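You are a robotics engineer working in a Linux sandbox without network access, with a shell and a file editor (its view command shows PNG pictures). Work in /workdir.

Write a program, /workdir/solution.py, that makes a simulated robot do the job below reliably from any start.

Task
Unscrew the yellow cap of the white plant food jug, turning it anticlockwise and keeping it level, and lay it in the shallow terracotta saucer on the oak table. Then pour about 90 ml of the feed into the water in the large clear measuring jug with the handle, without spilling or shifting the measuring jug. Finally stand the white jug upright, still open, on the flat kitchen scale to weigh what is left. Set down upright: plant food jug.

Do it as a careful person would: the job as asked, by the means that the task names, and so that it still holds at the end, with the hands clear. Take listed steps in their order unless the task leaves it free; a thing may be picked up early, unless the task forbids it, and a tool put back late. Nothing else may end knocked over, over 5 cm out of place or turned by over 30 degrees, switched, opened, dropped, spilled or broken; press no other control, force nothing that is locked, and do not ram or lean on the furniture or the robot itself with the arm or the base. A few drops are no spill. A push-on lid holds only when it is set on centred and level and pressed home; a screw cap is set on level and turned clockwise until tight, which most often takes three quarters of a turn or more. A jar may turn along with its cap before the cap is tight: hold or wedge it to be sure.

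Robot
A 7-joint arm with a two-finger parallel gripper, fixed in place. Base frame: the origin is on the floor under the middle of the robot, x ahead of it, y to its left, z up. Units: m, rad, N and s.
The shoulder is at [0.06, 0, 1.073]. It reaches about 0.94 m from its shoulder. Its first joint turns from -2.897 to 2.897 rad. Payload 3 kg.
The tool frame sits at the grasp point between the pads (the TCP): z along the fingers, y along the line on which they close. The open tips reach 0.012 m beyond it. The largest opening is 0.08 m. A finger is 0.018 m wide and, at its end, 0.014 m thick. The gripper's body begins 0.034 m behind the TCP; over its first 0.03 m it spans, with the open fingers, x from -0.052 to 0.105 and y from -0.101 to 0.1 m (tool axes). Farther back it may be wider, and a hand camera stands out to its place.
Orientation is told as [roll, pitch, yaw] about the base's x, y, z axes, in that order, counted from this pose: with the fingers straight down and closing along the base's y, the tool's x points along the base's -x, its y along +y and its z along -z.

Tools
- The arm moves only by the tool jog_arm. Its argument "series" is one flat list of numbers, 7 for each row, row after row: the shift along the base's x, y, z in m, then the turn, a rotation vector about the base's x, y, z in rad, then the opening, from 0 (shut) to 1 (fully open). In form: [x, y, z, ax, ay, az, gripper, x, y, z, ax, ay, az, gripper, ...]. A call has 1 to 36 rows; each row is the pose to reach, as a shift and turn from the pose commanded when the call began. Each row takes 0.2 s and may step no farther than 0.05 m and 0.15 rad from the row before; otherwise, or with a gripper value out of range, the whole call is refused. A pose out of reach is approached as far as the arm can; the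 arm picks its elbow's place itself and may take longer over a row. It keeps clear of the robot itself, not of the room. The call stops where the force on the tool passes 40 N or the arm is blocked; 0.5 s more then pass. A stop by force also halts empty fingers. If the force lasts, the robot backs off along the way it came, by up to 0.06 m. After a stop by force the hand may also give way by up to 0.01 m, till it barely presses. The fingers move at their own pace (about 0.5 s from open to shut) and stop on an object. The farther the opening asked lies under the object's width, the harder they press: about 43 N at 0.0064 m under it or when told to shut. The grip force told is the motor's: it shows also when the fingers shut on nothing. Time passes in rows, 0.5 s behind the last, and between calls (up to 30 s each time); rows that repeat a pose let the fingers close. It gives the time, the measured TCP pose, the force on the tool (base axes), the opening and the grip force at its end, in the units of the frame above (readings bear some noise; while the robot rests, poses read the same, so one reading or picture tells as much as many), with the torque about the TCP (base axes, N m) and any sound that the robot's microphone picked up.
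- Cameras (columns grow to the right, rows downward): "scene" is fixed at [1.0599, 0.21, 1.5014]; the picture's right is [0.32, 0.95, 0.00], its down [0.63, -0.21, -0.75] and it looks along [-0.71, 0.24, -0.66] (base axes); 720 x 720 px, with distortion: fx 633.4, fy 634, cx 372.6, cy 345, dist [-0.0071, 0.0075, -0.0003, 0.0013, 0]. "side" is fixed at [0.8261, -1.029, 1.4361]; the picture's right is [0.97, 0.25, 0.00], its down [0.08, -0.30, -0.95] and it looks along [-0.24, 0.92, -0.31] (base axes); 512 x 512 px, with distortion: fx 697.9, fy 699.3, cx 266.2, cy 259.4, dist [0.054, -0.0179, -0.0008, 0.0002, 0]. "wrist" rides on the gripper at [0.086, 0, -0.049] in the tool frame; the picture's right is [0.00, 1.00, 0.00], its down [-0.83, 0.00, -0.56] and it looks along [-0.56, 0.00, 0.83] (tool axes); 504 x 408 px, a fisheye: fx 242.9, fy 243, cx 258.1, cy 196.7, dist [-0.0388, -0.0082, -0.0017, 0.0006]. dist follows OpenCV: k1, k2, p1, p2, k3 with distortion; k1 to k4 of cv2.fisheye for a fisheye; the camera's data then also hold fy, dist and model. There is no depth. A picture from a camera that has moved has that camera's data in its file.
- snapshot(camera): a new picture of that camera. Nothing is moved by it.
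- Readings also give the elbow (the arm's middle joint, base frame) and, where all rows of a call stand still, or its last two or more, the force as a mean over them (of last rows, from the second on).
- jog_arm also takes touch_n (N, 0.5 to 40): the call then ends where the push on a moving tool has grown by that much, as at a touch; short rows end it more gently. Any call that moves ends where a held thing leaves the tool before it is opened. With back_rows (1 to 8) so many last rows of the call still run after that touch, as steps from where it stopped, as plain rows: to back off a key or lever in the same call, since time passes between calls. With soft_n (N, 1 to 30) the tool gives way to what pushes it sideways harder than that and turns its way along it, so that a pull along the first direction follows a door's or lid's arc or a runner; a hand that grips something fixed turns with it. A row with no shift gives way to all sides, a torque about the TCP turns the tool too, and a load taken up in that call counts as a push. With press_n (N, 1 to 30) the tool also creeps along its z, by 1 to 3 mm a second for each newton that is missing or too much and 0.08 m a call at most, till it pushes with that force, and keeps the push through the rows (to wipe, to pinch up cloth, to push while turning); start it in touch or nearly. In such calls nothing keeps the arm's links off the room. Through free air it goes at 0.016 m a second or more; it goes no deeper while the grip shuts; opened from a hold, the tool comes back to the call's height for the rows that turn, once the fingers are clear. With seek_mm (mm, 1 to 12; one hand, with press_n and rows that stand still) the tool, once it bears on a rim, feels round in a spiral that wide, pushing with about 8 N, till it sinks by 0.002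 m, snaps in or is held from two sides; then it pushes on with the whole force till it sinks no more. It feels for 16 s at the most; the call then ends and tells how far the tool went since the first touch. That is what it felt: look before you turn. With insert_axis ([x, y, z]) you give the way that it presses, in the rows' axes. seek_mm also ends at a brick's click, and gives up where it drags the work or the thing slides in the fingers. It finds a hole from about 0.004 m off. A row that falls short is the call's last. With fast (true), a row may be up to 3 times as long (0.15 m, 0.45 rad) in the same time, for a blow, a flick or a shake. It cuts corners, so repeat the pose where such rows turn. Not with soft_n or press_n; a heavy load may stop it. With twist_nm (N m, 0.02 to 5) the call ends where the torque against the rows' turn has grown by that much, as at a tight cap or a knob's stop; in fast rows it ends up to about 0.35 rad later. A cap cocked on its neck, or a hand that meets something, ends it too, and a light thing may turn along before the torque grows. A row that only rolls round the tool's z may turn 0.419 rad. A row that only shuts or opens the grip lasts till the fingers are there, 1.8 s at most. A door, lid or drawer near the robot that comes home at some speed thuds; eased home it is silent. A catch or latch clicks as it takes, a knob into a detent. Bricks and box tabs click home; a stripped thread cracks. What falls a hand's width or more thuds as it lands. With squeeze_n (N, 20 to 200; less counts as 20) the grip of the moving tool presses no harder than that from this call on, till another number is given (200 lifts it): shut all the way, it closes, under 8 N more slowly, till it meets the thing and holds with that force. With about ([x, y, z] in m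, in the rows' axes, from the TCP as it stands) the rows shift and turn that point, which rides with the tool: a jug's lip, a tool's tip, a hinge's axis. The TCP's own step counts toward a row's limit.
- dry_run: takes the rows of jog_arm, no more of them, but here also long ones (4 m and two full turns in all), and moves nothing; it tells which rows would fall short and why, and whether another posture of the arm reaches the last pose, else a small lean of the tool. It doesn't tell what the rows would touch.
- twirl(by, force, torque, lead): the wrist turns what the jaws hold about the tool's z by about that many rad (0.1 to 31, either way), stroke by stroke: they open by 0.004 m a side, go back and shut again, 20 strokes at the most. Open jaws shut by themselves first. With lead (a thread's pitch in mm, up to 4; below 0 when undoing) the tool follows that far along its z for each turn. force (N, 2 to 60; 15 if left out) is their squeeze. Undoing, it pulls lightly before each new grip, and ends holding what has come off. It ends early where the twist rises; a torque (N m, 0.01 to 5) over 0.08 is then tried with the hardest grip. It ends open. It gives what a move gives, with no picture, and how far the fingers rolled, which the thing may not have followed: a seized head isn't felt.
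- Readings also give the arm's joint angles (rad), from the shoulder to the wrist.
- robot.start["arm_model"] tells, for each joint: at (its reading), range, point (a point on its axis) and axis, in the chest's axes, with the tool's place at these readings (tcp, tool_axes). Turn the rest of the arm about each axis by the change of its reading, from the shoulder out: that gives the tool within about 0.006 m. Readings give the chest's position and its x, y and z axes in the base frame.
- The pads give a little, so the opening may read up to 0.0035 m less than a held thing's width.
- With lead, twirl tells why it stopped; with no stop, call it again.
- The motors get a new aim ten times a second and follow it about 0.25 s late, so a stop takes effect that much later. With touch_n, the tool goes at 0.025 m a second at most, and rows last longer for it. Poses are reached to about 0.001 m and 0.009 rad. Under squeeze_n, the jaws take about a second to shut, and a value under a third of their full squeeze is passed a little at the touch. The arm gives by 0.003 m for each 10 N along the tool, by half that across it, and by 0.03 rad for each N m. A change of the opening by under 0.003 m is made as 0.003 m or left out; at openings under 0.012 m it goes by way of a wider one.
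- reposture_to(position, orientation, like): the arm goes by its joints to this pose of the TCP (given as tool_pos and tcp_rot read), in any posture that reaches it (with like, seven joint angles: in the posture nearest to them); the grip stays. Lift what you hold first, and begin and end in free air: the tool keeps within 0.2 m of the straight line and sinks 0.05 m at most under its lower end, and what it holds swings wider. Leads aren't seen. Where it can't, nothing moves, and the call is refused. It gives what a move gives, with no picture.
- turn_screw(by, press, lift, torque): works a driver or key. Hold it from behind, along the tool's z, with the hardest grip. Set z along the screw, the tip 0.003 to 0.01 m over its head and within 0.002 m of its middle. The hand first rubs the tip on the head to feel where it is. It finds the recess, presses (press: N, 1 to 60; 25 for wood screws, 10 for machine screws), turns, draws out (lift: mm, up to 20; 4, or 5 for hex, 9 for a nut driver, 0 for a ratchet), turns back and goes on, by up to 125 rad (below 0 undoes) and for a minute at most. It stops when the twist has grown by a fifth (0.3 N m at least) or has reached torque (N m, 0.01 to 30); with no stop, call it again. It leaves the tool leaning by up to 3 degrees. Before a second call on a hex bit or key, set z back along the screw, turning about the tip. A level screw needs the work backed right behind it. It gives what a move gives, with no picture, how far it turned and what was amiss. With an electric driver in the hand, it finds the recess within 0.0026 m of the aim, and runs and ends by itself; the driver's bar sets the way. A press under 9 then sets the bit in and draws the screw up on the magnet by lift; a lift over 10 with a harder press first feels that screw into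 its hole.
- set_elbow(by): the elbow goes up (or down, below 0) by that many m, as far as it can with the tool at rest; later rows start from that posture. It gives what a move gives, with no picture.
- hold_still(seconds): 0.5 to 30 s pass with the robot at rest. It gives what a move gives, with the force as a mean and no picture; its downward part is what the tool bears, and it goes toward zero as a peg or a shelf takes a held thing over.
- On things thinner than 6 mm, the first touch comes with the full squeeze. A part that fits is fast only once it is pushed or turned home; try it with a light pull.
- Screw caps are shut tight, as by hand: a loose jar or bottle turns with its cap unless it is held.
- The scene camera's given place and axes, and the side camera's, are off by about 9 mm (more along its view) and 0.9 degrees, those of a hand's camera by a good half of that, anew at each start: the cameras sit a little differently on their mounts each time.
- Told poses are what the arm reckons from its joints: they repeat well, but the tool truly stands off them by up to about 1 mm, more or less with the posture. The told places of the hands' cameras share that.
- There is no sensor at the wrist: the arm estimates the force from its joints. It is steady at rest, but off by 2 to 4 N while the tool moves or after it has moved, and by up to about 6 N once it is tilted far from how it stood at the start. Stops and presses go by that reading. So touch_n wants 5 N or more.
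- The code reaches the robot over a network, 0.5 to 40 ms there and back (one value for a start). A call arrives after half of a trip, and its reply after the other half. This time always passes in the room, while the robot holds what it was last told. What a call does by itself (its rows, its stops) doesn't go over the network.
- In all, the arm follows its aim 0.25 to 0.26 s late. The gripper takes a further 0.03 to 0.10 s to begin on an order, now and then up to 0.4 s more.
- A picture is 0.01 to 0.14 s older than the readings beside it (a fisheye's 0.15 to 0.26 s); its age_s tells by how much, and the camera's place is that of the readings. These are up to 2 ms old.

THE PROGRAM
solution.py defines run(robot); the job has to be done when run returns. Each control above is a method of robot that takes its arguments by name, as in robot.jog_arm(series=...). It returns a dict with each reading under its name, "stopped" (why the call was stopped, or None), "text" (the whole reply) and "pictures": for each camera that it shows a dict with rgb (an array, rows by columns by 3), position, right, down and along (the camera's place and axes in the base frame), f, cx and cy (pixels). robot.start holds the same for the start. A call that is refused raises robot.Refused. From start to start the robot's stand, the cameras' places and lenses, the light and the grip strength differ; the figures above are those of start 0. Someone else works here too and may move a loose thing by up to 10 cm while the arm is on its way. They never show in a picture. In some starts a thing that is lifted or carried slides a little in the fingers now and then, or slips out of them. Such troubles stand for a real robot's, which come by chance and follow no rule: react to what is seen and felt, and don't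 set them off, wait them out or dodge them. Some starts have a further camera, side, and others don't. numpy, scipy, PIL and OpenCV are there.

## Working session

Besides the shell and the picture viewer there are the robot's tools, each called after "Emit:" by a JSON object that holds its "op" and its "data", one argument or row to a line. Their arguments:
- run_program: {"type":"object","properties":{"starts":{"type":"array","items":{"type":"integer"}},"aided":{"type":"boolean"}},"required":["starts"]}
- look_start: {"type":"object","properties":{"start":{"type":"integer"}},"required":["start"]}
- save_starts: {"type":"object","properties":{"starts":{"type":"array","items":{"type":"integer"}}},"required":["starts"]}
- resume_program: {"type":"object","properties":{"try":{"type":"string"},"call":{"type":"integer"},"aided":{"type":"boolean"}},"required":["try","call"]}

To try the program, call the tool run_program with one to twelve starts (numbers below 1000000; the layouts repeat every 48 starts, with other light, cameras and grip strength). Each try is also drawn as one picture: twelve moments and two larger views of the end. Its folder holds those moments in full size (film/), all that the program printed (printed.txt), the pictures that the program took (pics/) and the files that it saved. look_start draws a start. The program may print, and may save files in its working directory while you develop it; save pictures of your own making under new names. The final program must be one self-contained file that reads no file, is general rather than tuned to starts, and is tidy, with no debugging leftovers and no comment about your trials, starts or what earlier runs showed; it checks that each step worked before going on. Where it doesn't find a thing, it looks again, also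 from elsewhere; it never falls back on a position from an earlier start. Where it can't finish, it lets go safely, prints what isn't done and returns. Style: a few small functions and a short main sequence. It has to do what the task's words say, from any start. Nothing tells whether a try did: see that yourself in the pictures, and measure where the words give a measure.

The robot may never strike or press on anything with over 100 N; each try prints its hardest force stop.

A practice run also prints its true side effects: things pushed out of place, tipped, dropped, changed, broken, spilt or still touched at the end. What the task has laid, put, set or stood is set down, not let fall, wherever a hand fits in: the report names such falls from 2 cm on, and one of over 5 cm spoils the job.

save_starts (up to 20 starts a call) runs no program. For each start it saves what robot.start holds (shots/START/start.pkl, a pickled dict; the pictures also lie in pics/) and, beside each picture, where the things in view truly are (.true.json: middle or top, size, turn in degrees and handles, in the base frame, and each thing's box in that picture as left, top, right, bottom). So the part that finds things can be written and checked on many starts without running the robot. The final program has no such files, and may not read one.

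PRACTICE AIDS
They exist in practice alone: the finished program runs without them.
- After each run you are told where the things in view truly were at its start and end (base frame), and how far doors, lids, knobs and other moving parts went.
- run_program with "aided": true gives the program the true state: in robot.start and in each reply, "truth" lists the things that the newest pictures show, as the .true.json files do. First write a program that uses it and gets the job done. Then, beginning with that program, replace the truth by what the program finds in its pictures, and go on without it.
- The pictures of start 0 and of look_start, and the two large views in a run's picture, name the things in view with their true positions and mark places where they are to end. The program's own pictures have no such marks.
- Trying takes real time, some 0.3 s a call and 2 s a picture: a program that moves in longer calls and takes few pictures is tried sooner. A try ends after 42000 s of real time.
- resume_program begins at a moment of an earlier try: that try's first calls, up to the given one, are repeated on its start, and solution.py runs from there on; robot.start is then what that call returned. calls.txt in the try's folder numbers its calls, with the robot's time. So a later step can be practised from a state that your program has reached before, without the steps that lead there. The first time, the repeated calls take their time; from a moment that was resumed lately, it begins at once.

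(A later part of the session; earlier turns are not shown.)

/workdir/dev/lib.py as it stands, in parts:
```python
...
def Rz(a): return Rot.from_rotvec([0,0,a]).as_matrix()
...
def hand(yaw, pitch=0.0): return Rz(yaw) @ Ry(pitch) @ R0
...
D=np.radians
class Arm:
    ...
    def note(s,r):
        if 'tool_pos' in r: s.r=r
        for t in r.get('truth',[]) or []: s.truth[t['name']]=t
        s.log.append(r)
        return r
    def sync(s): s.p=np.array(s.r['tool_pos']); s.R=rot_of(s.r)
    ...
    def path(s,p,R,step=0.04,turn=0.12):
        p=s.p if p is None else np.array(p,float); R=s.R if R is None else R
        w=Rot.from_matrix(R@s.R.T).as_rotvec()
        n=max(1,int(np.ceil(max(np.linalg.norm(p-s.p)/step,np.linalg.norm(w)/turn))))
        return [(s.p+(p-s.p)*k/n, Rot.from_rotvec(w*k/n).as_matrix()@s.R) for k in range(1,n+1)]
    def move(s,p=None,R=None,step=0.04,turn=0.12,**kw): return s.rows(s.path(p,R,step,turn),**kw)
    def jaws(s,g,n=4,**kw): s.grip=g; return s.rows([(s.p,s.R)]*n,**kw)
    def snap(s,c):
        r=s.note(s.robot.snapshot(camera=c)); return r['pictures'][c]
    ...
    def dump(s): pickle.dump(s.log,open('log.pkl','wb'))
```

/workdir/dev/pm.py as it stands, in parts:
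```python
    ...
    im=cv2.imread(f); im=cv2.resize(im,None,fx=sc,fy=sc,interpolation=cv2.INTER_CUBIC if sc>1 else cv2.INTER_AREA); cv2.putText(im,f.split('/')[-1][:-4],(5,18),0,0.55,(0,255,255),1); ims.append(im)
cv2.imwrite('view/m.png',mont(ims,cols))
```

Emit:
{"op": "run_program", "data": {
  "starts": [0,1,2,3],
  "aided": true
}}

```text
start 0: the program ran to its end; ended at 29 s after 18 calls; force stops 0; side effects: plant food/cap is still touched; picture: runs/007_start0/film.png
truly, at the start (base frame, m): plant food jug middle [0.46, 0.531, 0.845], turned -45.0 degrees; measuring jug middle [0.235, 0.743, 0.792], turned 85.0 degrees; kitchen scale pan top [0.663, 0.38, 0.738], turned -45.0 degrees; lid middle [0.46, 0.531, 0.931], turned -45.0 degrees
truly, at the end (base frame, m): plant food jug middle [0.462, 0.531, 0.845], turned -29.0 degrees; measuring jug middle [0.235, 0.743, 0.792], turned 85.0 degrees; kitchen scale pan top [0.663, 0.38, 0.738], turned -45.0 degrees; lid middle [0.462, 0.531, 0.939], turned -90.0 degrees; right work glove middle [0.477, 0.546, 0.744], turned -38.0 degrees; left work glove middle [0.443, 0.52, 0.728], turned -45.0 degrees; wooden dibber middle [0.542, 0.638, 0.726], turned -45.0 degrees; plant saucer middle [0.594, 0.735, 0.734], turned -45.0 degrees; kitchen scale middle [0.651, 0.368, 0.729], turned -45.0 degrees; teaspoon middle [0.509, 0.806, 0.727], turned 40.0 degrees; kitchen scale tare button middle [0.629, 0.268, 0.739], slid to -0.0 (shut 0.0, open 0.002); leaf cutting middle [0.46, 0.833, 0.723], turned 52.0 degrees; leaf cutting middle [0.409, 0.834, 0.723], turned -28.0 degrees; leaf cutting middle [0.508, 0.863, 0.723], turned -98.0 degrees; leaf cutting middle [0.461, 0.885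, 0.723], turned 152.0 degrees; leaf cutting middle [0.495, 0.918, 0.723], turned 12.0 degrees
truly, parts that move: kitchen scale tare button slides from 0 (shut) to 2 (open) mm: -0 at the start, -0 to -0 on the way, -0 at the end
    [('plant', [0.46, 0.531, 0.845], -45.0, 0), ('lid', [0.46, 0.531, 0.931], -45.0, 0), ('right', [0.477, 0.546, 0.744], -38.0, 0)]
    [('plant', [0.46, 0.531, 0.845], -45.0, 0), ('lid', [0.46, 0.531, 0.931], -45.0, 0), ('right', [0.477, 0.546, 0.744], -38.0, 0)]
down 4.6 [0.4598, 0.5317, 0.9335] [0.0, 0.005, -0.785] [1.4, 0.5, -1.5] [0.01, 0.2, 0.06] 0.08 0.1
    [('plant', [0.46, 0.531, 0.845], -45.0, 0), ('lid', [0.46, 0.531, 0.931], -45.0, 0), ('right', [0.477, 0.546, 0.744], -38.0, 0)]
pressed 9.0 [0.4599, 0.5327, 0.933] [-0.002, -0.002, -0.784] [-3.7, -4.3, 29.3] [-0.23, 0.68, -0.04] 0.0464 42.8
turn 11.3 [0.462, 0.5319, 0.9329] [-0.002, -0.003, -0.544] [-0.4, -3.6, 30.6] [-0.35, 0.32, -0.44] 0.0464 43.0
    [('plant', [0.462, 0.53, 0.845], -35.0, 1), ('lid', [0.462, 0.532, 0.931], -31.0, 1), ('right', [0.477, 0.546, 0.744], -38.0, 0)]
turn 13.8 [0.4623, 0.5334, 0.933] [0.002, -0.005, -0.28] [0.1, -0.3, 31.1] [-0.31, 0.33, -0.4] 0.0464 43.4
    [('plant', [0.463, 0.532, 0.845], -30.0, 1), ('lid', [0.462, 0.533, 0.931], -16.0, 1), ('right', [0.477, 0.546, 0.744], -38.0, 0)]
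turn 16.1 [0.4625, 0.5334, 0.9331] [0.007, -0.005, -0.007] [0.8, -0.7, 30.9] [-0.21, 0.36, 0.09] 0.0466 42.7
    [('plant', [0.463, 0.532, 0.845], -30.0, 1), ('lid', [0.462, 0.533, 0.931], -1.0, 1), ('right', [0.477, 0.546, 0.744], -38.0, 0)]
eased 19.0 [0.4622, 0.5314, 0.933] [0.007, -0.002, -0.005] [2.1, 2.2, 0.4] [0.21, -0.05, 0.05] 0.0464 43.0
    [('plant', [0.462, 0.531, 0.845], -30.0, 0), ('lid', [0.462, 0.531, 0.931], -1.0, 0), ('right', [0.477, 0.546, 0.744], -38.0, 0)]
t: 28.6
tool_pos: [0.4618, 0.5307, 0.9405]
tcp_rot: [0.007, 0.002, -1.572]
ft_force: [-0.4, -1.0, -2.5]
wrist_torque: [0.02, 0.01, -0.14]
opening: 0.0464
grasp_force: 21.4
joint angles: [0.08, 0.81, 1.054, 1.686, -0.784, 1.117, -3.342]
elbow: [0.3099, 0.092, 1.2609]
chest position: [-0.0, -0.0001, 1.0731]
chest axes: [[1.0, 0.0, 0.0], [0.0, 1.0, 0.0], [0.0, 0.0, 1.0]]
fingers rolled: -4.712
strokes: 2
stopped: it has come off its thread and is still held
    [('plant', [0.462, 0.531, 0.845], -29.0, 0), ('lid', [0.462, 0.531, 0.939], -90.0, 0), ('right', [0.477, 0.546, 0.744], -38.0, 0)]

start 1: the program ran to its end; ended at 29 s after 18 calls; force stops 0; side effects: plant food/cap is still touched; picture: runs/007_start1/film.png
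truly, at the start (base frame, m): plant food jug middle [0.424, 0.495, 0.845], turned -45.0 degrees; measuring jug middle [0.199, 0.708, 0.792], turned 85.0 degrees; kitchen scale pan top [0.628, 0.345, 0.738], turned -45.0 degrees; lid middle [0.424, 0.496, 0.931], turned -45.0 degrees; right work glove middle [0.442, 0.511, 0.744], turned -38.0 degrees; left work glove middle [0.407, 0.484, 0.728], turned -45.0 degrees; kitchen scale middle [0.615, 0.332, 0.729], turned -45.0 degrees; wooden dibber middle [0.506, 0.602, 0.726], turned -45.0 degrees; kitchen scale tare button middle [0.593, 0.233, 0.739], slid to -0.0 (shut 0.0, open 0.002)
truly, at the end (base frame, m): plant food jug middle [0.426, 0.496, 0.845], turned -33.0 degrees; measuring jug middle [0.199, 0.708, 0.792], turned 85.0 degrees; kitchen scale pan top [0.628, 0.345, 0.738], turned -45.0 degrees; lid middle [0.426, 0.496, 0.94], turned -80.0 degrees; right work glove middle [0.442, 0.511, 0.744], turned -38.0 degrees; left work glove middle [0.407, 0.484, 0.728], turned -45.0 degrees; wooden dibber middle [0.506, 0.602, 0.726], turned -45.0 degrees; plant saucer middle [0.559, 0.7, 0.734], turned -45.0 degrees; kitchen scale middle [0.615, 0.332, 0.729], turned -45.0 degrees; teaspoon middle [0.474, 0.771, 0.727], turned 40.0 degrees; leaf cutting middle [0.425, 0.798, 0.723], turned 52.0 degrees; kitchen scale tare button middle [0.593, 0.233, 0.739], slid to -0.0 (shut 0.0, open 0.002); leaf cutting middle [0.374, 0.798, 0.723], turned -28.0 degrees; leaf cutting middle [0.473, 0.828, 0.723], turned -98.0 degrees; leaf cutting middle [0.425, 0.849, 0.723], turned 152.0 degrees; leaf cutting middle [0.459, 0.883, 0.723], turned 12.0 degrees
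truly, parts that move: kitchen scale tare button slides from 0 (shut) to 2 (open) mm: -0 at the start, -0 to -0 on the way, -0 at the end
    [('plant', [0.424, 0.495, 0.845], -45.0, 0), ('lid', [0.424, 0.496, 0.931], -45.0, 0), ('right', [0.442, 0.511, 0.744], -38.0, 0)]
    [('plant', [0.424, 0.495, 0.845], -45.0, 0), ('lid', [0.424, 0.496, 0.931], -45.0, 0), ('right', [0.442, 0.511, 0.744], -38.0, 0)]
down 4.5 [0.4244, 0.496, 0.9328] [0.002, -0.002, -0.782] [0.8, -0.1, 0.2] [-0.09, 0.23, 0.22] 0.0799 0.1
    [('plant', [0.424, 0.495, 0.845], -45.0, 0), ('lid', [0.424, 0.496, 0.931], -45.0, 0), ('right', [0.442, 0.511, 0.744], -38.0, 0)]
pressed 9.1 [0.4242, 0.4977, 0.9326] [-0.002, -0.004, -0.782] [-3.2, -3.9, 29.2] [-0.32, 0.39, 0.06] 0.0466 38.4
turn 11.4 [0.4253, 0.4983, 0.9326] [0.001, -0.002, -0.548] [-2.0, -3.4, 29.6] [-0.22, 0.3, -0.58] 0.0466 38.0
    [('plant', [0.426, 0.497, 0.845], -36.0, 0), ('lid', [0.426, 0.498, 0.931], -32.0, 0), ('right', [0.442, 0.511, 0.744], -38.0, 0)]
turn 13.8 [0.4255, 0.4986, 0.9327] [0.002, -0.003, -0.274] [0.0, -3.2, 30.1] [-0.43, 0.46, -0.4] 0.0466 38.1
    [('plant', [0.426, 0.497, 0.845], -34.0, 1), ('lid', [0.426, 0.498, 0.931], -16.0, 0), ('right', [0.442, 0.511, 0.744], -38.0, 0)]
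turn 16.2 [0.4255, 0.4989, 0.9326] [0.003, -0.005, -0.002] [-1.5, -4.1, 32.5] [-0.46, 0.16, 0.07] 0.0466 38.1
    [('plant', [0.426, 0.498, 0.845], -34.0, 1), ('lid', [0.426, 0.498, 0.931], -1.0, 0), ('right', [0.442, 0.511, 0.744], -38.0, 0)]
eased 19.2 [0.4253, 0.4971, 0.9328] [0.005, -0.004, 0.002] [2.5, -0.7, 2.1] [0.07, -0.1, 0.19] 0.0466 38.1
    [('plant', [0.426, 0.497, 0.845], -34.0, 0), ('lid', [0.426, 0.497, 0.932], 0.0, 0), ('right', [0.442, 0.511, 0.744], -38.0, 0)]
t: 28.8
tool_pos: [0.4251, 0.4963, 0.941]
tcp_rot: [0.004, -0.002, -1.4]
ft_force: [0.2, -0.9, -1.2]
wrist_torque: [0.0, 0.0, 0.06]
opening: 0.0466
grasp_force: 19.6
joint angles: [0.044, 0.595, 0.995, 1.915, -0.611, 0.97, -3.557]
elbow: [0.2708, 0.0779, 1.3099]
chest position: [0.0, 0.0, 1.0731]
chest axes: [[1.0, 0.0, 0.0], [0.0, 1.0, 0.0], [0.0, 0.0, 1.0]]
fingers rolled: -4.887
strokes: 2
stopped: it has come off its thread and is still held
    [('plant', [0.426, 0.496, 0.845], -33.0, 0), ('lid', [0.426, 0.496, 0.94], -80.0, 0), ('right', [0.442, 0.511, 0.744], -38.0, 0)]

start 2: the program ran to its end; ended at 29 s after 18 calls; force stops 0; side effects: plant food/cap is still touched; picture: runs/007_start2/film.png
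truly, at the start (base frame, m): plant food jug middle [0.353, 0.566, 0.845], turned -45.0 degrees; measuring jug middle [0.128, 0.778, 0.792], turned 85.0 degrees; kitchen scale pan top [0.557, 0.416, 0.738], turned -45.0 degrees; lid middle [0.353, 0.566, 0.931], turned -45.0 degrees
truly, at the end (base frame, m): plant food jug middle [0.353, 0.568, 0.845], turned -39.0 degrees; measuring jug middle [0.128, 0.778, 0.792], turned 85.0 degrees; kitchen scale pan top [0.557, 0.416, 0.738], turned -45.0 degrees; lid middle [0.353, 0.567, 0.94], turned -80.0 degrees; right work glove middle [0.371, 0.582, 0.744], turned -38.0 degrees; left work glove middle [0.336, 0.555, 0.728], turned -45.0 degrees; wooden dibber middle [0.435, 0.673, 0.726], turned -45.0 degrees; plant saucer middle [0.488, 0.771, 0.734], turned -45.0 degrees; kitchen scale middle [0.544, 0.403, 0.729], turned -45.0 degrees; teaspoon middle [0.403, 0.842, 0.727], turned 40.0 degrees; leaf cutting middle [0.354, 0.869, 0.723], turned 52.0 degrees; kitchen scale tare button middle [0.522, 0.304, 0.739], slid to -0.0 (shut 0.0, open 0.002); leaf cutting middle [0.303, 0.869, 0.723], turned -28.0 degrees; leaf cutting middle [0.402, 0.899, 0.723], turned -98.0 degrees; leaf cutting middle [0.354, 0.92, 0.723], turned 152.0 degrees; leaf cutting middle [0.388, 0.953, 0.723], turned 12.0 degrees
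truly, parts that move: kitchen scale tare button slides from 0 (shut) to 2 (open) mm: -0 at the start, -0 to -0 on the way, -0 at the end
    [('plant', [0.353, 0.566, 0.845], -45.0, 0), ('lid', [0.353, 0.566, 0.931], -45.0, 0), ('right', [0.371, 0.582, 0.744], -38.0, 0)]
    [('plant', [0.353, 0.566, 0.845], -45.0, 0), ('lid', [0.353, 0.566, 0.931], -45.0, 0), ('right', [0.371, 0.582, 0.744], -38.0, 0)]
down 4.6 [0.3538, 0.5659, 0.9328] [-0.002, 0.004, -0.785] [0.5, 0.6, 0.7] [-0.2, -0.02, 0.13] 0.08 0.1
    [('plant', [0.353, 0.566, 0.845], -45.0, 0), ('lid', [0.353, 0.566, 0.931], -45.0, 0), ('right', [0.371, 0.582, 0.744], -38.0, 0)]
pressed 9.1 [0.3536, 0.5673, 0.9328] [-0.002, 0.004, -0.785] [-1.0, -2.9, 29.5] [-0.51, 0.35, -0.04] 0.0464 49.1
turn 11.4 [0.3539, 0.568, 0.9328] [-0.001, 0.003, -0.543] [-2.5, -2.6, 30.1] [-0.66, 0.28, -0.37] 0.0464 48.5
    [('plant', [0.354, 0.568, 0.845], -41.0, 0), ('lid', [0.354, 0.568, 0.931], -31.0, 0), ('right', [0.371, 0.582, 0.744], -38.0, 0)]
turn 13.7 [0.354, 0.5681, 0.9329] [-0.002, -0.002, -0.265] [-0.5, -2.2, 27.4] [-0.57, 0.18, -0.04] 0.0464 49.1
    [('plant', [0.354, 0.568, 0.845], -40.0, 0), ('lid', [0.354, 0.569, 0.931], -15.0, 0), ('right', [0.371, 0.582, 0.744], -38.0, 0)]
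turn 16.1 [0.3543, 0.5676, 0.933] [0.003, -0.005, -0.003] [-1.2, -0.7, 31.1] [-0.59, -0.12, 0.1] 0.0464 48.8
    [('plant', [0.354, 0.568, 0.845], -39.0, 0), ('lid', [0.354, 0.568, 0.931], 0.0, 0), ('right', [0.371, 0.582, 0.744], -38.0, 0)]
eased 19.0 [0.3537, 0.5662, 0.9331] [0.003, -0.004, -0.001] [1.2, 2.8, 0.4] [0.21, -0.2, 0.08] 0.0464 49.1
    [('plant', [0.354, 0.567, 0.845], -39.0, 0), ('lid', [0.353, 0.566, 0.932], 0.0, 0), ('right', [0.371, 0.582, 0.744], -38.0, 0)]
t: 28.6
tool_pos: [0.353, 0.5668, 0.9411]
tcp_rot: [0.005, 0.0, -1.396]
ft_force: [1.3, 0.1, 0.3]
wrist_torque: [-0.02, 0.12, 0.12]
opening: 0.0464
grasp_force: 20.1
joint angles: [0.241, 0.67, 0.99, 1.819, -0.661, 1.019, -3.386]
elbow: [0.2692, 0.122, 1.293]
chest position: [-0.0001, -0.0, 1.073]
chest axes: [[1.0, 0.0, 0.0], [0.0, 1.0, 0.0], [0.0, 0.0, 1.0]]
fingers rolled: -4.887
strokes: 2
stopped: it has come off its thread and is still held
    [('plant', [0.353, 0.568, 0.845], -39.0, 0), ('lid', [0.353, 0.567, 0.94], -80.0, 0), ('right', [0.371, 0.582, 0.744], -38.0, 0)]

start 3: the program ran to its end; ended at 29 s after 18 calls; force stops 0; side effects: plant food/cap is still touched; picture: runs/007_start3/film.png
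truly, at the start (base frame, m): plant food jug middle [0.424, 0.566, 0.845], turned -45.0 degrees; measuring jug middle [0.199, 0.778, 0.792], turned 85.0 degrees; kitchen scale pan top [0.628, 0.416, 0.738], turned -45.0 degrees; lid middle [0.424, 0.566, 0.931], turned -45.0 degrees; kitchen scale tare button middle [0.593, 0.303, 0.739], slid to -0.0 (shut 0.0, open 0.002); right work glove middle [0.442, 0.582, 0.744], turned -38.0 degrees; left work glove middle [0.407, 0.555, 0.728], turned -45.0 degrees
truly, at the end (base frame, m): plant food jug middle [0.425, 0.568, 0.845], turned -34.0 degrees; measuring jug middle [0.199, 0.778, 0.792], turned 85.0 degrees; kitchen scale pan top [0.628, 0.416, 0.738], turned -45.0 degrees; lid middle [0.425, 0.567, 0.94], turned -80.0 degrees; right work glove middle [0.442, 0.582, 0.744], turned -38.0 degrees; left work glove middle [0.407, 0.555, 0.728], turned -45.0 degrees; wooden dibber middle [0.506, 0.673, 0.726], turned -45.0 degrees; plant saucer middle [0.559, 0.771, 0.734], turned -45.0 degrees; kitchen scale middle [0.615, 0.403, 0.729], turned -45.0 degrees; teaspoon middle [0.474, 0.841, 0.727], turned 40.0 degrees; leaf cutting middle [0.425, 0.869, 0.723], turned 52.0 degrees; kitchen scale tare button middle [0.593, 0.303, 0.739], slid to -0.0 (shut 0.0, open 0.002); leaf cutting middle [0.374, 0.869, 0.723], turned -28.0 degrees; leaf cutting middle [0.473, 0.899, 0.723], turned -98.0 degrees; leaf cutting middle [0.425, 0.92, 0.723], turned 152.0 degrees; leaf cutting middle [0.459, 0.953, 0.723], turned 12.0 degrees
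truly, parts that move: kitchen scale tare button slides from 0 (shut) to 2 (open) mm: -0 at the start, -0 to -0 on the way, -0 at the end
    [('plant', [0.424, 0.566, 0.845], -45.0, 0), ('lid', [0.424, 0.566, 0.931], -45.0, 0), ('right', [0.442, 0.582, 0.744], -38.0, 0)]
    [('plant', [0.424, 0.566, 0.845], -45.0, 0), ('lid', [0.424, 0.566, 0.931], -45.0, 0), ('right', [0.442, 0.582, 0.744], -38.0, 0)]
down 4.6 [0.424, 0.5657, 0.9323] [0.0, -0.003, -0.784] [-1.0, 0.3, -0.2] [-0.18, 0.0, 0.12] 0.08 0.1
    [('plant', [0.424, 0.566, 0.845], -45.0, 0), ('lid', [0.424, 0.566, 0.931], -45.0, 0), ('right', [0.442, 0.582, 0.744], -38.0, 0)]
pressed 9.1 [0.4239, 0.568, 0.9327] [-0.006, -0.005, -0.783] [-4.7, -3.2, 30.0] [-0.61, 0.27, -0.12] 0.0465 42.3
turn 11.4 [0.4251, 0.5681, 0.9326] [0.003, 0.001, -0.548] [-2.2, -2.1, 29.7] [-0.4, 0.36, -0.76] 0.0465 42.0
    [('plant', [0.425, 0.568, 0.845], -37.0, 0), ('lid', [0.425, 0.568, 0.931], -32.0, 0), ('right', [0.442, 0.582, 0.744], -38.0, 0)]
turn 13.8 [0.4253, 0.5684, 0.9327] [0.004, -0.002, -0.274] [-1.3, -1.4, 29.7] [-0.58, 0.23, -0.54] 0.0465 41.8
    [('plant', [0.425, 0.568, 0.845], -35.0, 0), ('lid', [0.425, 0.569, 0.931], -16.0, 0), ('right', [0.442, 0.582, 0.744], -38.0, 0)]
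turn 16.2 [0.4253, 0.5688, 0.9331] [0.003, -0.005, 0.0] [-1.3, -1.6, 28.5] [-0.31, -0.04, -0.15] 0.0465 41.8
    [('plant', [0.425, 0.568, 0.845], -34.0, 0), ('lid', [0.425, 0.569, 0.931], 0.0, 0), ('right', [0.442, 0.582, 0.744], -38.0, 0)]
eased 19.2 [0.4247, 0.5669, 0.933] [0.007, 0.0, 0.0] [1.3, 1.3, 2.2] [0.1, -0.14, -0.17] 0.0465 42.2
    [('plant', [0.425, 0.567, 0.845], -34.0, 0), ('lid', [0.425, 0.567, 0.932], 0.0, 0), ('right', [0.442, 0.582, 0.744], -38.0, 0)]
t: 28.9
tool_pos: [0.4245, 0.5672, 0.9414]
tcp_rot: [0.007, 0.002, -1.398]
ft_force: [-0.2, 0.9, -0.7]
wrist_torque: [-0.29, 0.06, -0.11]
opening: 0.0465
grasp_force: 20.5
joint angles: [0.192, 0.817, 1.028, 1.648, -0.768, 1.124, -3.454]
elbow: [0.3011, 0.1189, 1.2581]
chest position: [-0.0, -0.0001, 1.0729]
chest axes: [[1.0, 0.0, 0.0], [0.0, 1.0, 0.0], [0.0, 0.0, 1.0]]
fingers rolled: -4.887
strokes: 2
stopped: it has come off its thread and is still held
    [('plant', [0.425, 0.568, 0.845], -34.0, 0), ('lid', [0.425, 0.567, 0.94], -80.0, 0), ('right', [0.442, 0.582, 0.744], -38.0, 0)]
```

```bash
cd /workdir; python3 -c "
import pickle
L=pickle.load(open('runs/007_start0/log.pkl','rb'))
seen={}
for r in L:
    for t in r['truth']: seen[t['name']]=t
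for t in seen.values(): print(t)
print(L[-2].keys())
"
cat > dev/geo.py <<'E'
import numpy as np, cv2, json, pickle
def load(f):
    c=json.load(open(f[:-4]+'.json')); c['rgb']=cv2.imread(f)[:,:,::-1].copy()
    for k in ('position','right','down','along','dist'): c[k]=np.array(c[k],float)
    return c
def project(c,P):
    P=np.asarray(P,float); q=(P-c['position'])@np.array([c['right'],c['down'],c['along']]).T; k=c['dist']
    if c['model']=='fisheye':
        r=np.hypot(q[...,0],q[...,1])+1e-12; t=np.arctan2(r,q[...,2]); t2=t*t
        s=t*(1+t2*(k[0]+t2*(k[1]+t2*(k[2]+t2*k[3]))))/r; x,y=q[...,0]*s,q[...,1]*s
    else:
        x,y=q[...,0]/q[...,2],q[...,1]/q[...,2]; r2=x*x+y*y; s=1+r2*(k[0]+r2*(k[1]+r2*k[4]))
        x,y=x*s+2*k[2]*x*y+k[3]*(r2+2*x*x),y*s+k[2]*(r2+2*y*y)+2*k[3]*x*y
    return np.stack([c['f']*x+c['cx'],c['fy']*y+c['cy']],-1)
def rays(c,uv):
    uv=np.asarray(uv,float).reshape(-1,2); x=(uv[:,0]-c['cx'])/c['f']; y=(uv[:,1]-c['cy'])/c['fy']; k=c['dist']
    if c['model']=='fisheye':
        td=np.hypot(x,y)+1e-12; t=td.copy()
        for _ in range(12): t2=t*t; t=td/(1+t2*(k[0]+t2*(k[1]+t2*(k[2]+t2*k[3]))))
        d=np.stack([x/td*np.sin(t),y/td*np.sin(t),np.cos(t)],1)
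    else:
        n=cv2.undistortPoints(np.stack([x,y],1)[:,None],np.eye(3),k)[:,0]; d=np.c_[n,np.ones(len(n))]; d/=np.linalg.norm(d,axis=1)[:,None]
    return d@np.array([c['right'],c['down'],c['along']])
def on_plane(c,uv,z):
    d=rays(c,uv); return c['position']+d*((z-c['position'][2])/d[:,2])[:,None]
def tri(cs,uvs):
    A=np.zeros((3,3));b=np.zeros(3)
    for c,uv in zip(cs,uvs):
        d=rays(c,uv)[0]; M=np.eye(3)-np.outer(d,d); A+=M; b+=M@c['position']
    return np.linalg.solve(A,b)
def rectify(c,o,ex,ey,w,h,res):
    u,v=np.meshgrid((np.arange(w)-w/2)*res,(np.arange(h)-h/2)*res)
    m=project(c,np.asarray(o)+u[...,None]*np.asarray(ex)+v[...,None]*np.asarray(ey)).astype(np.float32)
    return cv2.remap(c['rgb'],m[...,0],m[...,1],cv2.INTER_CUBIC)
E
python3 - <<'E'
import sys; sys.path.insert(0,'dev')
from geo import *
a=load('shots/16/pics/000_scene.png'); b=load('shots/5/pics/000_scene.png'); c=load('shots/8/pics/000_scene.png')
# lamp shade top, shifted into layout-0 frame
off={16:(0.106,0.036),5:(0.071,0),8:(0.106,-0.035)}
for k,cc in ((16,a),(5,b),(8,c)): cc['position']=cc['position']+np.r_[off[k],0]
print(tri([a,b,c],[(351*1.5,(883-480)*1.5),((917-480)*1.5,(783-480)*1.5),(423*1.5,(1272-960)*1.5)]))
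E
```

```text
{'name': 'plant food jug', 'centre': [0.462, 0.531, 0.845], 'size': [0.119, 0.083, 0.187], 'yaw': -29.0, 'tilt': 0, 'foot_top_z': [0.751, 0.939], 'handles': [[0.501, 0.51, 0.859]]}
{'name': 'measuring jug', 'centre': [0.235, 0.743, 0.792], 'size': [0.173, 0.12, 0.145], 'yaw': 85.0, 'tilt': 0, 'foot_top_z': [0.72, 0.865], 'handles': [[0.242, 0.823, 0.8]]}
{'name': 'kitchen scale pan', 'top': [0.663, 0.38, 0.738], 'size': [0.146, 0.14], 'yaw': -45.0}
{'name': 'lid', 'centre': [0.462, 0.531, 0.939], 'size': [0.048, 0.048, 0.022], 'yaw': -90.0, 'tilt': 0, 'foot_top_z': [0.928, 0.95]}
{'name': 'right work glove', 'centre': [0.477, 0.546, 0.744], 'size': [0.241, 0.135, 0.022], 'yaw': -38.0, 'tilt': 0, 'foot_top_z': [0.733, 0.755]}
{'name': 'left work glove', 'centre': [0.443, 0.52, 0.728], 'size': [0.241, 0.135, 0.022], 'yaw': -45.0, 'tilt': 0, 'foot_top_z': [0.717, 0.739]}
{'name': 'wooden dibber', 'centre': [0.542, 0.638, 0.726], 'size': [0.139, 0.044, 0.014], 'yaw': -45.0, 'tilt': 1, 'foot_top_z': [0.717, 0.734]}
{'name': 'plant saucer', 'centre': [0.594, 0.735, 0.734], 'size': [0.15, 0.15, 0.028], 'yaw': -45.0, 'tilt': 0, 'foot_top_z': [0.72, 0.748]}
{'name': 'kitchen scale', 'centre': [0.651, 0.368, 0.729], 'size': [0.17, 0.22, 0.018], 'yaw': -45.0, 'tilt': 0, 'foot_top_z': [0.72, 0.738]}
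{'name': 'teaspoon', 'centre': [0.509, 0.806, 0.727], 'size': [0.14, 0.029, 0.014], 'yaw': 40.0, 'tilt': 0, 'foot_top_z': [0.72, 0.734], 'handles': [[0.494, 0.794, 0.727]]}
{'name': 'kitchen scale tare button', 'centre': [0.629, 0.268, 0.739], 'handles': [[0.629, 0.268, 0.741]], 'moves': 'slides', 'axis': [0.0, 0.0, -1.0], 'now': -0.0, 'shut_open': [0.0, 0.002]}
{'name': 'leaf cutting', 'centre': [0.495, 0.918, 0.723], 'size': [0.028, 0.015, 0.006], 'yaw': 12.0, 'tilt': 22, 'foot_top_z': [0.715, 0.731]}
dict_keys(['stopped', 'text', 't', 'tool_pos', 'tcp_rot', 'ft_force', 'wrist_torque', 'opening', 'grasp_force', 'joint angles', 'elbow', 'chest position', 'chest axes', 'fingers rolled', 'strokes', 'truth', 'pictures'])
[1.01643402 0.50436831 1.1939264 ]
```

```bash
cd /workdir; cat > dev/e5.py <<'E'
def sh(a,tag): r=a.r; print(tag,r['t'],r['tool_pos'],r['tcp_rot'],r['ft_force'],r['wrist_torque'],r['opening'],r['grasp_force'],'q',r['joint angles'])
def st(a,*names): print('   ',[(n[:5],a.truth[n]['centre'],a.truth[n]['yaw'],a.truth[n]['tilt']) for n in names])
def run(robot):
    a=Arm(robot); a.grip=0.0; sh(a,'s')
    a.move(a.p+[0,0,0.06],step=0.015); sh(a,'up'); a.snap('wrist')
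    S=np.array(a.truth['plant saucer']['centre']); az=np.arctan2(S[1],S[0]-0.06); u=np.array([np.cos(az),np.sin(az),0])
    a.move(None,hand(az+np.pi)); sh(a,'yaw')
    for th in (20,30,35,40,47):
        for rr in (0.85,0.86,0.87,0.88):
            p=np.array([0.06,0,0.755])+rr*u; R=hand(az+np.pi,D(th))
            r=robot.dry_run(series=[float(x) for x in list(p-a.p)+list(Rot.from_matrix(R@a.R.T).as_rotvec())+[0]]); print(th,rr,r['text'][:260].replace('\n',' | '))
    a.move(np.array([0.06,0,1.0])+0.80*u,hand(az+np.pi,D(35))); sh(a,'over')
    a.move(np.array([0.06,0,0.82])+0.86*u); sh(a,'over'); a.snap('wrist')
    a.move(np.array([0.06,0,0.77])+0.87*u,step=0.02); sh(a,'over'); a.snap('wrist'); st(a,'lid')
    a.move(np.array([0.06,0,0.745])+0.87*u,step=0.005,touch_n=5); sh(a,'down'); a.snap('wrist'); a.snap('side'); a.snap('scene'); st(a,'lid','plant saucer')
    a.jaws(0.85); a.snap('wrist'); st(a,'lid','plant saucer')
    a.move(a.p+[0,0,0.1]-0.06*u); a.snap('wrist'); st(a,'lid','plant saucer')
    a.dump()
E
cat dev/lib.py dev/e5.py > solution.py; tail -3 runs/007_start0/calls.txt
```

```text
16 19.0 s snapshot
17 28.6 s twirl
18 28.6 s snapshot
```

Emit:
{"op": "resume_program", "data": {
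  "try": "007_start0",
  "call": 17,
  "aided": true
}}

```text
start 0: the program ran to its end; ended at 40 s after 36 calls; force stops 0; side effects: none; picture: runs/008_start0/film.png
truly, at the start (base frame, m): plant food jug middle [0.46, 0.531, 0.845], turned -45.0 degrees; measuring jug middle [0.235, 0.743, 0.792], turned 85.0 degrees; kitchen scale pan top [0.663, 0.38, 0.738], turned -45.0 degrees; lid middle [0.46, 0.531, 0.931], turned -45.0 degrees
truly, at the end (base frame, m): plant food jug middle [0.464, 0.534, 0.845], turned -29.0 degrees; measuring jug middle [0.235, 0.743, 0.792], turned 85.0 degrees; kitchen scale pan top [0.663, 0.38, 0.738], turned -45.0 degrees; wooden dibber middle [0.542, 0.638, 0.726], turned -45.0 degrees; lid middle [0.587, 0.726, 0.739], turned -126.0 degrees; right work glove middle [0.478, 0.547, 0.743], turned -38.0 degrees; plant saucer middle [0.594, 0.735, 0.734], turned -45.0 degrees; left work glove middle [0.443, 0.52, 0.728], turned -45.0 degrees; teaspoon middle [0.509, 0.806, 0.727], turned 40.0 degrees; leaf cutting middle [0.46, 0.833, 0.723], turned 52.0 degrees; leaf cutting middle [0.508, 0.863, 0.723], turned -98.0 degrees; leaf cutting middle [0.409, 0.834, 0.723], turned -28.0 degrees; leaf cutting middle [0.461, 0.885, 0.723], turned 152.0 degrees; grit dish middle [0.693, 0.863, 0.743], turned -45.0 degrees; leaf cutting middle [0.495, 0.918, 0.723], turned 12.0 degrees; kitchen scale middle [0.651, 0.368, 0.729], turned -45.0 degrees
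truly, parts that move: kitchen scale tare button slides from 0 (shut) to 2 (open) mm: -0 at the start, -0 to -0 on the way, -0 at the end
199] [-1.3, -0.6, -2.7] [-0.09, -0.05, -0.04] 0.0464 42.8 q [0.113, 0.674, 1.018, 1.642, -0.611, 1.18, -2.806]
20 0.85 every row is in reach
20 0.86 would fall short: row 1 (row 1: the arm is stretched; short by 0.007 m and 0.0 rad; no clear posture reaches the last pose from here)
20 0.87 would fall short: row 1 (row 1: the arm is stretched; short by 0.022 m and 0.017 rad; no clear posture reaches the last pose from here)
20 0.88 would fall short: row 1 (row 1: the arm is stretched; short by 0.036 m and 0.035 rad; no clear posture reaches the last pose from here)
30 0.85 every row is in reach
30 0.86 every row is in reach
30 0.87 every row is in reach
30 0.88 would fall short: row 1 (row 1: the arm is stretched; short by 0.008 m and 0.017 rad; no clear posture reaches the last pose from here)
35 0.85 every row is in reach
35 0.86 every row is in reach
35 0.87 every row is in reach
35 0.88 every row is in reach
40 0.85 every row is in reach
40 0.86 every row is in reach
40 0.87 every row is in reach
40 0.88 every row is in reach
47 0.85 every row is in reach
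47 0.86 every row is in reach
47 0.87 every row is in reach
47 0.88 every row is in reach
over 33.6 [0.5291, 0.6479, 1.0007] [-0.002, 0.607, -2.199] [-0.2, -0.1, 0.3] [0.01, 0.0, -0.1] 0.0464 42.5 q [0.302, 0.822, 0.812, 1.51, -0.99, 0.534, -2.58]
STOPPED stopped in row 5: the arm was blocked (forearm on something outside); the commanded pose is now the measured one
over 35.1 [0.5549, 0.6821, 0.8755] [0.005, 0.611, -2.194] [-0.8, 1.3, -1.7] [-0.15, -0.23, -0.1] 0.0464 42.6 q [0.48, 1.124, 0.656, 1.225, -1.079, 0.452, -2.574]
STOPPED stopped in row 2: the arm was blocked (forearm on something outside); the commanded pose is now the measured one
over 36.0 [0.5574, 0.6857, 0.8732] [0.005, 0.614, -2.194] [-2.3, 1.0, -2.2] [-0.07, -0.36, -0.28] 0.0464 42.7 q [0.49, 1.141, 0.656, 1.197, -1.073, 0.456, -2.588]
    [('lid', [0.559, 0.687, 0.872], -126.0, 35)]
STOPPED stopped in row 6: the arm was blocked (forearm on something outside); the commanded pose is now the measured one
down 37.5 [0.5627, 0.6935, 0.8737] [0.004, 0.644, -2.196] [-0.9, 1.0, -2.1] [-0.06, -0.29, -0.18] 0.0464 42.6 q [0.511, 1.171, 0.646, 1.145, -1.075, 0.436, -2.59]
    [('lid', [0.564, 0.694, 0.873], -126.0, 37), ('plant', [0.594, 0.735, 0.734], -45.0, 0)]
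    [('lid', [0.587, 0.726, 0.739], -126.0, 0), ('plant', [0.594, 0.735, 0.734], -45.0, 0)]
    [('lid', [0.587, 0.726, 0.739], -126.0, 0), ('plant', [0.594, 0.735, 0.734], -45.0, 0)]
```

```bash
cd /workdir; python3 - <<'E'
import sys; sys.path.insert(0,'dev')
from geo import *
ims=[]
for s,J in ((5,(0.389,0.531)),(9,(0.424,0.566))):
    c=load(f'shots/{s}/pics/000_scene.png')
    A=np.array([-1,1,0])/2**.5;B=np.array([1,1,0])/2**.5
    im=rectify(c,np.r_[J,0.72]+0.15*B,-A,-B,1400,700,0.001)[:,:,::-1].copy()
    for k in range(-7,8):
        cv2.line(im,(700+100*k,0),(700+100*k,700),(255,255,0),1); cv2.putText(im,str(-k/10),(702+100*k,690),0,0.5,(255,255,255),1)
    for k in range(-2,6):
        cv2.line(im,(0,500-100*k),(1400,500-100*k),(255,255,0),1); cv2.putText(im,str(k/10),(2,498-100*k),0,0.5,(255,255,255),1)
    ims.append(im)
cv2.imwrite('view/m.png',np.vstack(ims))
E
```

```text
(no output)
```

View /workdir/view/m.png

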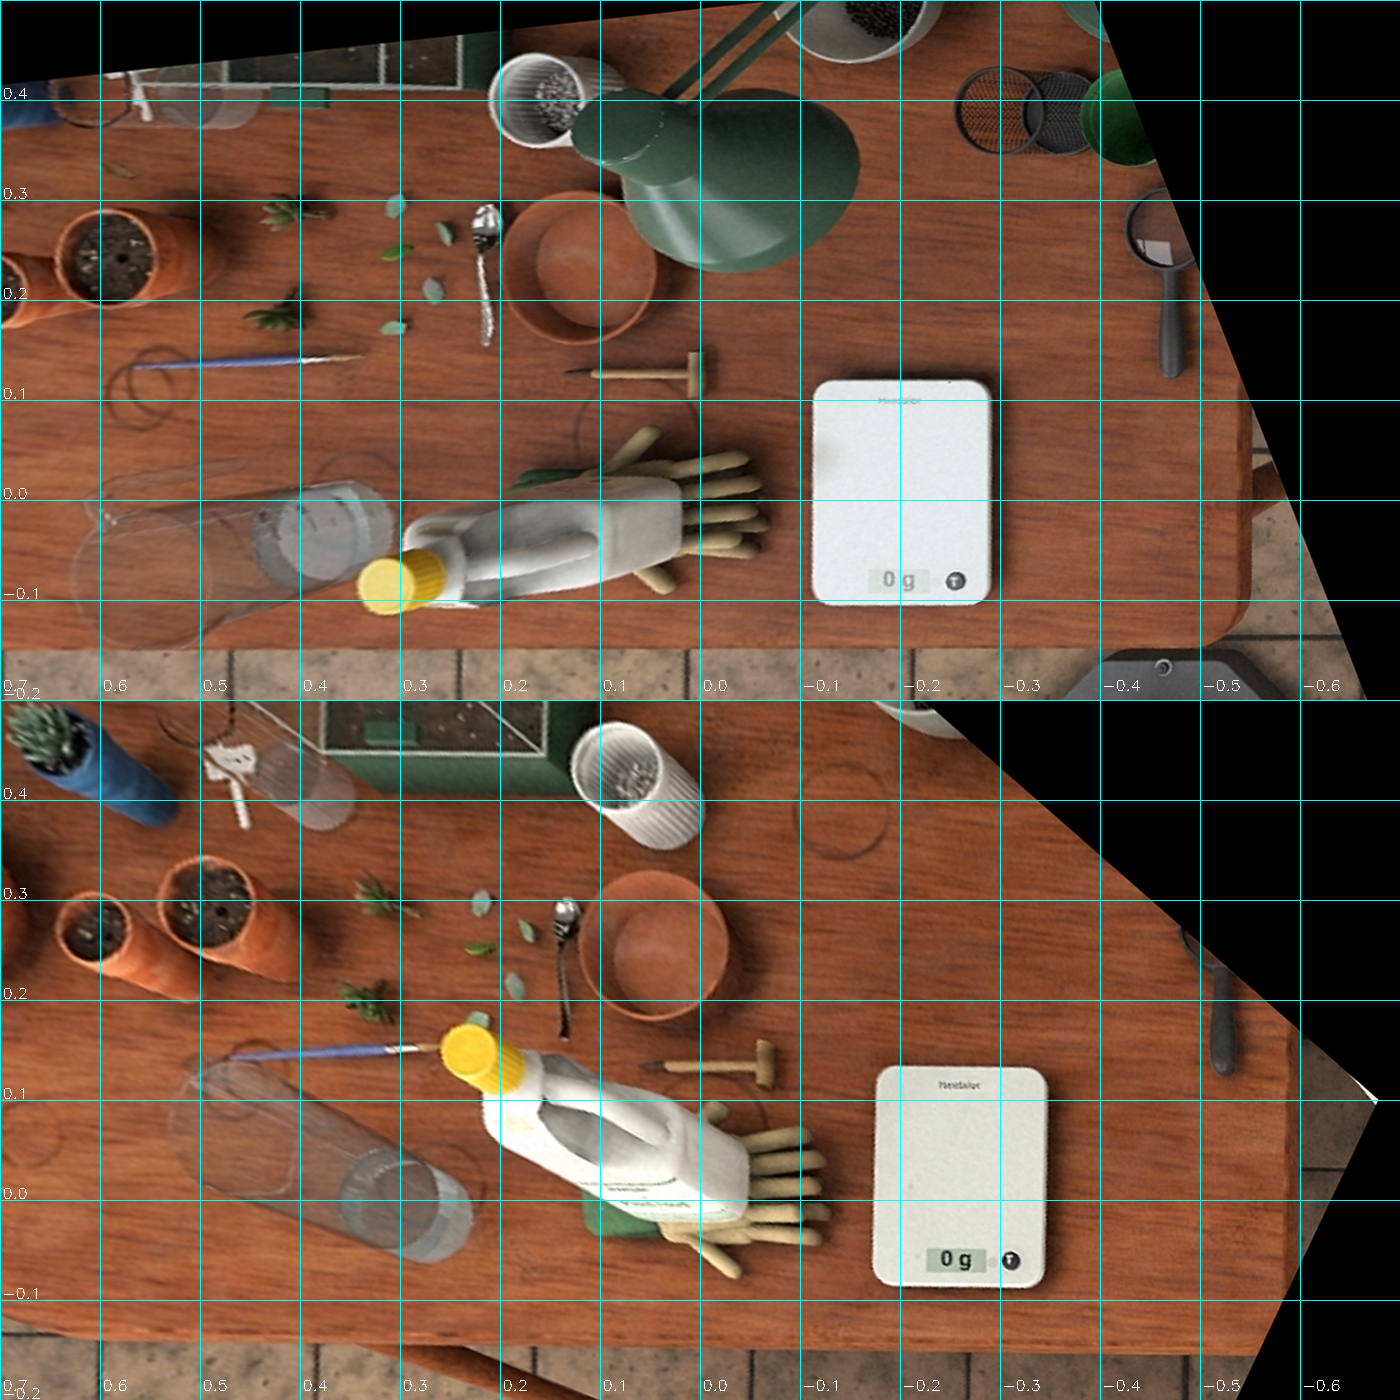

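```bash
cd /workdir; cat >> dev/lib.py <<'E'
def sh(a,tag): r=a.r; print(tag,r['t'],r['tool_pos'],r['tcp_rot'],r['ft_force'],r['wrist_torque'],r['opening'],r['grasp_force'])
def st(a,*names): print('   ',[(n[:9],a.truth[n]['centre'],a.truth[n]['yaw'],a.truth[n]['tilt']) for n in names])
PJ='plant food jug'
def azim(p): return np.arctan2(p[1],p[0]-0.06)
def unit(az): return np.array([np.cos(az),np.sin(az),0])
def at(p,z): return np.array([p[0],p[1],z])
E
cat > dev/e6.py <<'E'
def run(robot):
    a=Arm(robot)
    J=np.array(a.truth[PJ]['centre']); y0=azim(J)-0.35
    a.move(at(J,1.08),hand(y0)); a.snap('wrist'); J=np.array(a.truth['lid']['centre'])
    a.move(at(J,1.0)); J=np.array(a.truth['lid']['centre'])
    a.move(at(J,0.933),step=0.02); sh(a,'down')
    a.jaws(0.0); a.move(at(J,0.95),step=0.005); sh(a,'lift'); st(a,'lid',PJ); a.snap('wrist')
    P=J+0.45*unit(D(-45))-0.02*unit(D(45)); turn=azim(P)-np.pi-D(a.truth[PJ]['yaw'])
    a.move(at(P,0.95),hand(y0+turn),step=0.025,turn=0.1); sh(a,'carried'); st(a,'lid',PJ)
    a.move(at(P,0.91),step=0.01); a.move(at(P,0.89),step=0.004,touch_n=8); sh(a,'set'); st(a,'lid',PJ)
    r=a.jaws(0.0,n=12,press_n=30); sh(a,'pressed')
    for k in range(1,4):
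        r=a.move(None,Rz(D(15))@a.R,turn=0.03,press_n=30); sh(a,'turn'); st(a,'lid',PJ)
    r=a.jaws(0.0,n=12,press_n=2); sh(a,'eased')
    r=a.note(robot.twirl(by=-12,lead=-3,force=20)); print(r['text'].split('fingers')[1]); st(a,'lid',PJ); a.sync()
    a.move(a.p+[0,0,0.05],step=0.015); sh(a,'up'); a.snap('wrist')
    S=np.array(a.truth['plant saucer']['centre']); az=azim(S); u=unit(az)
    a.move(at(J,0.97),hand(az+np.pi)); a.snap('wrist')
    rr=min(0.875,np.hypot(S[0]-0.06,S[1])-0.02)
    a.move(np.array([0.06,0,0.82])+(rr-0.01)*u,hand(az+np.pi,D(35))); sh(a,'over'); a.snap('wrist')
    a.move(np.array([0.06,0,0.77])+rr*u,step=0.02); sh(a,'over'); st(a,'lid')
    a.move(np.array([0.06,0,0.74])+rr*u,step=0.004,touch_n=6); sh(a,'down'); a.snap('wrist'); a.snap('side'); a.snap('scene'); st(a,'lid','plant saucer')
    a.jaws(0.85); a.snap('wrist'); st(a,'lid','plant saucer')
    a.move(a.p+[0,0,0.1]-0.06*u); a.snap('wrist'); st(a,'lid','plant saucer')
    a.grip=1.0
    a.move(at(J,1.05)); print(a.r['joint angles'])
    a.dump()
E
cat dev/lib.py dev/e6.py > solution.py
```

```text
(no output)
```

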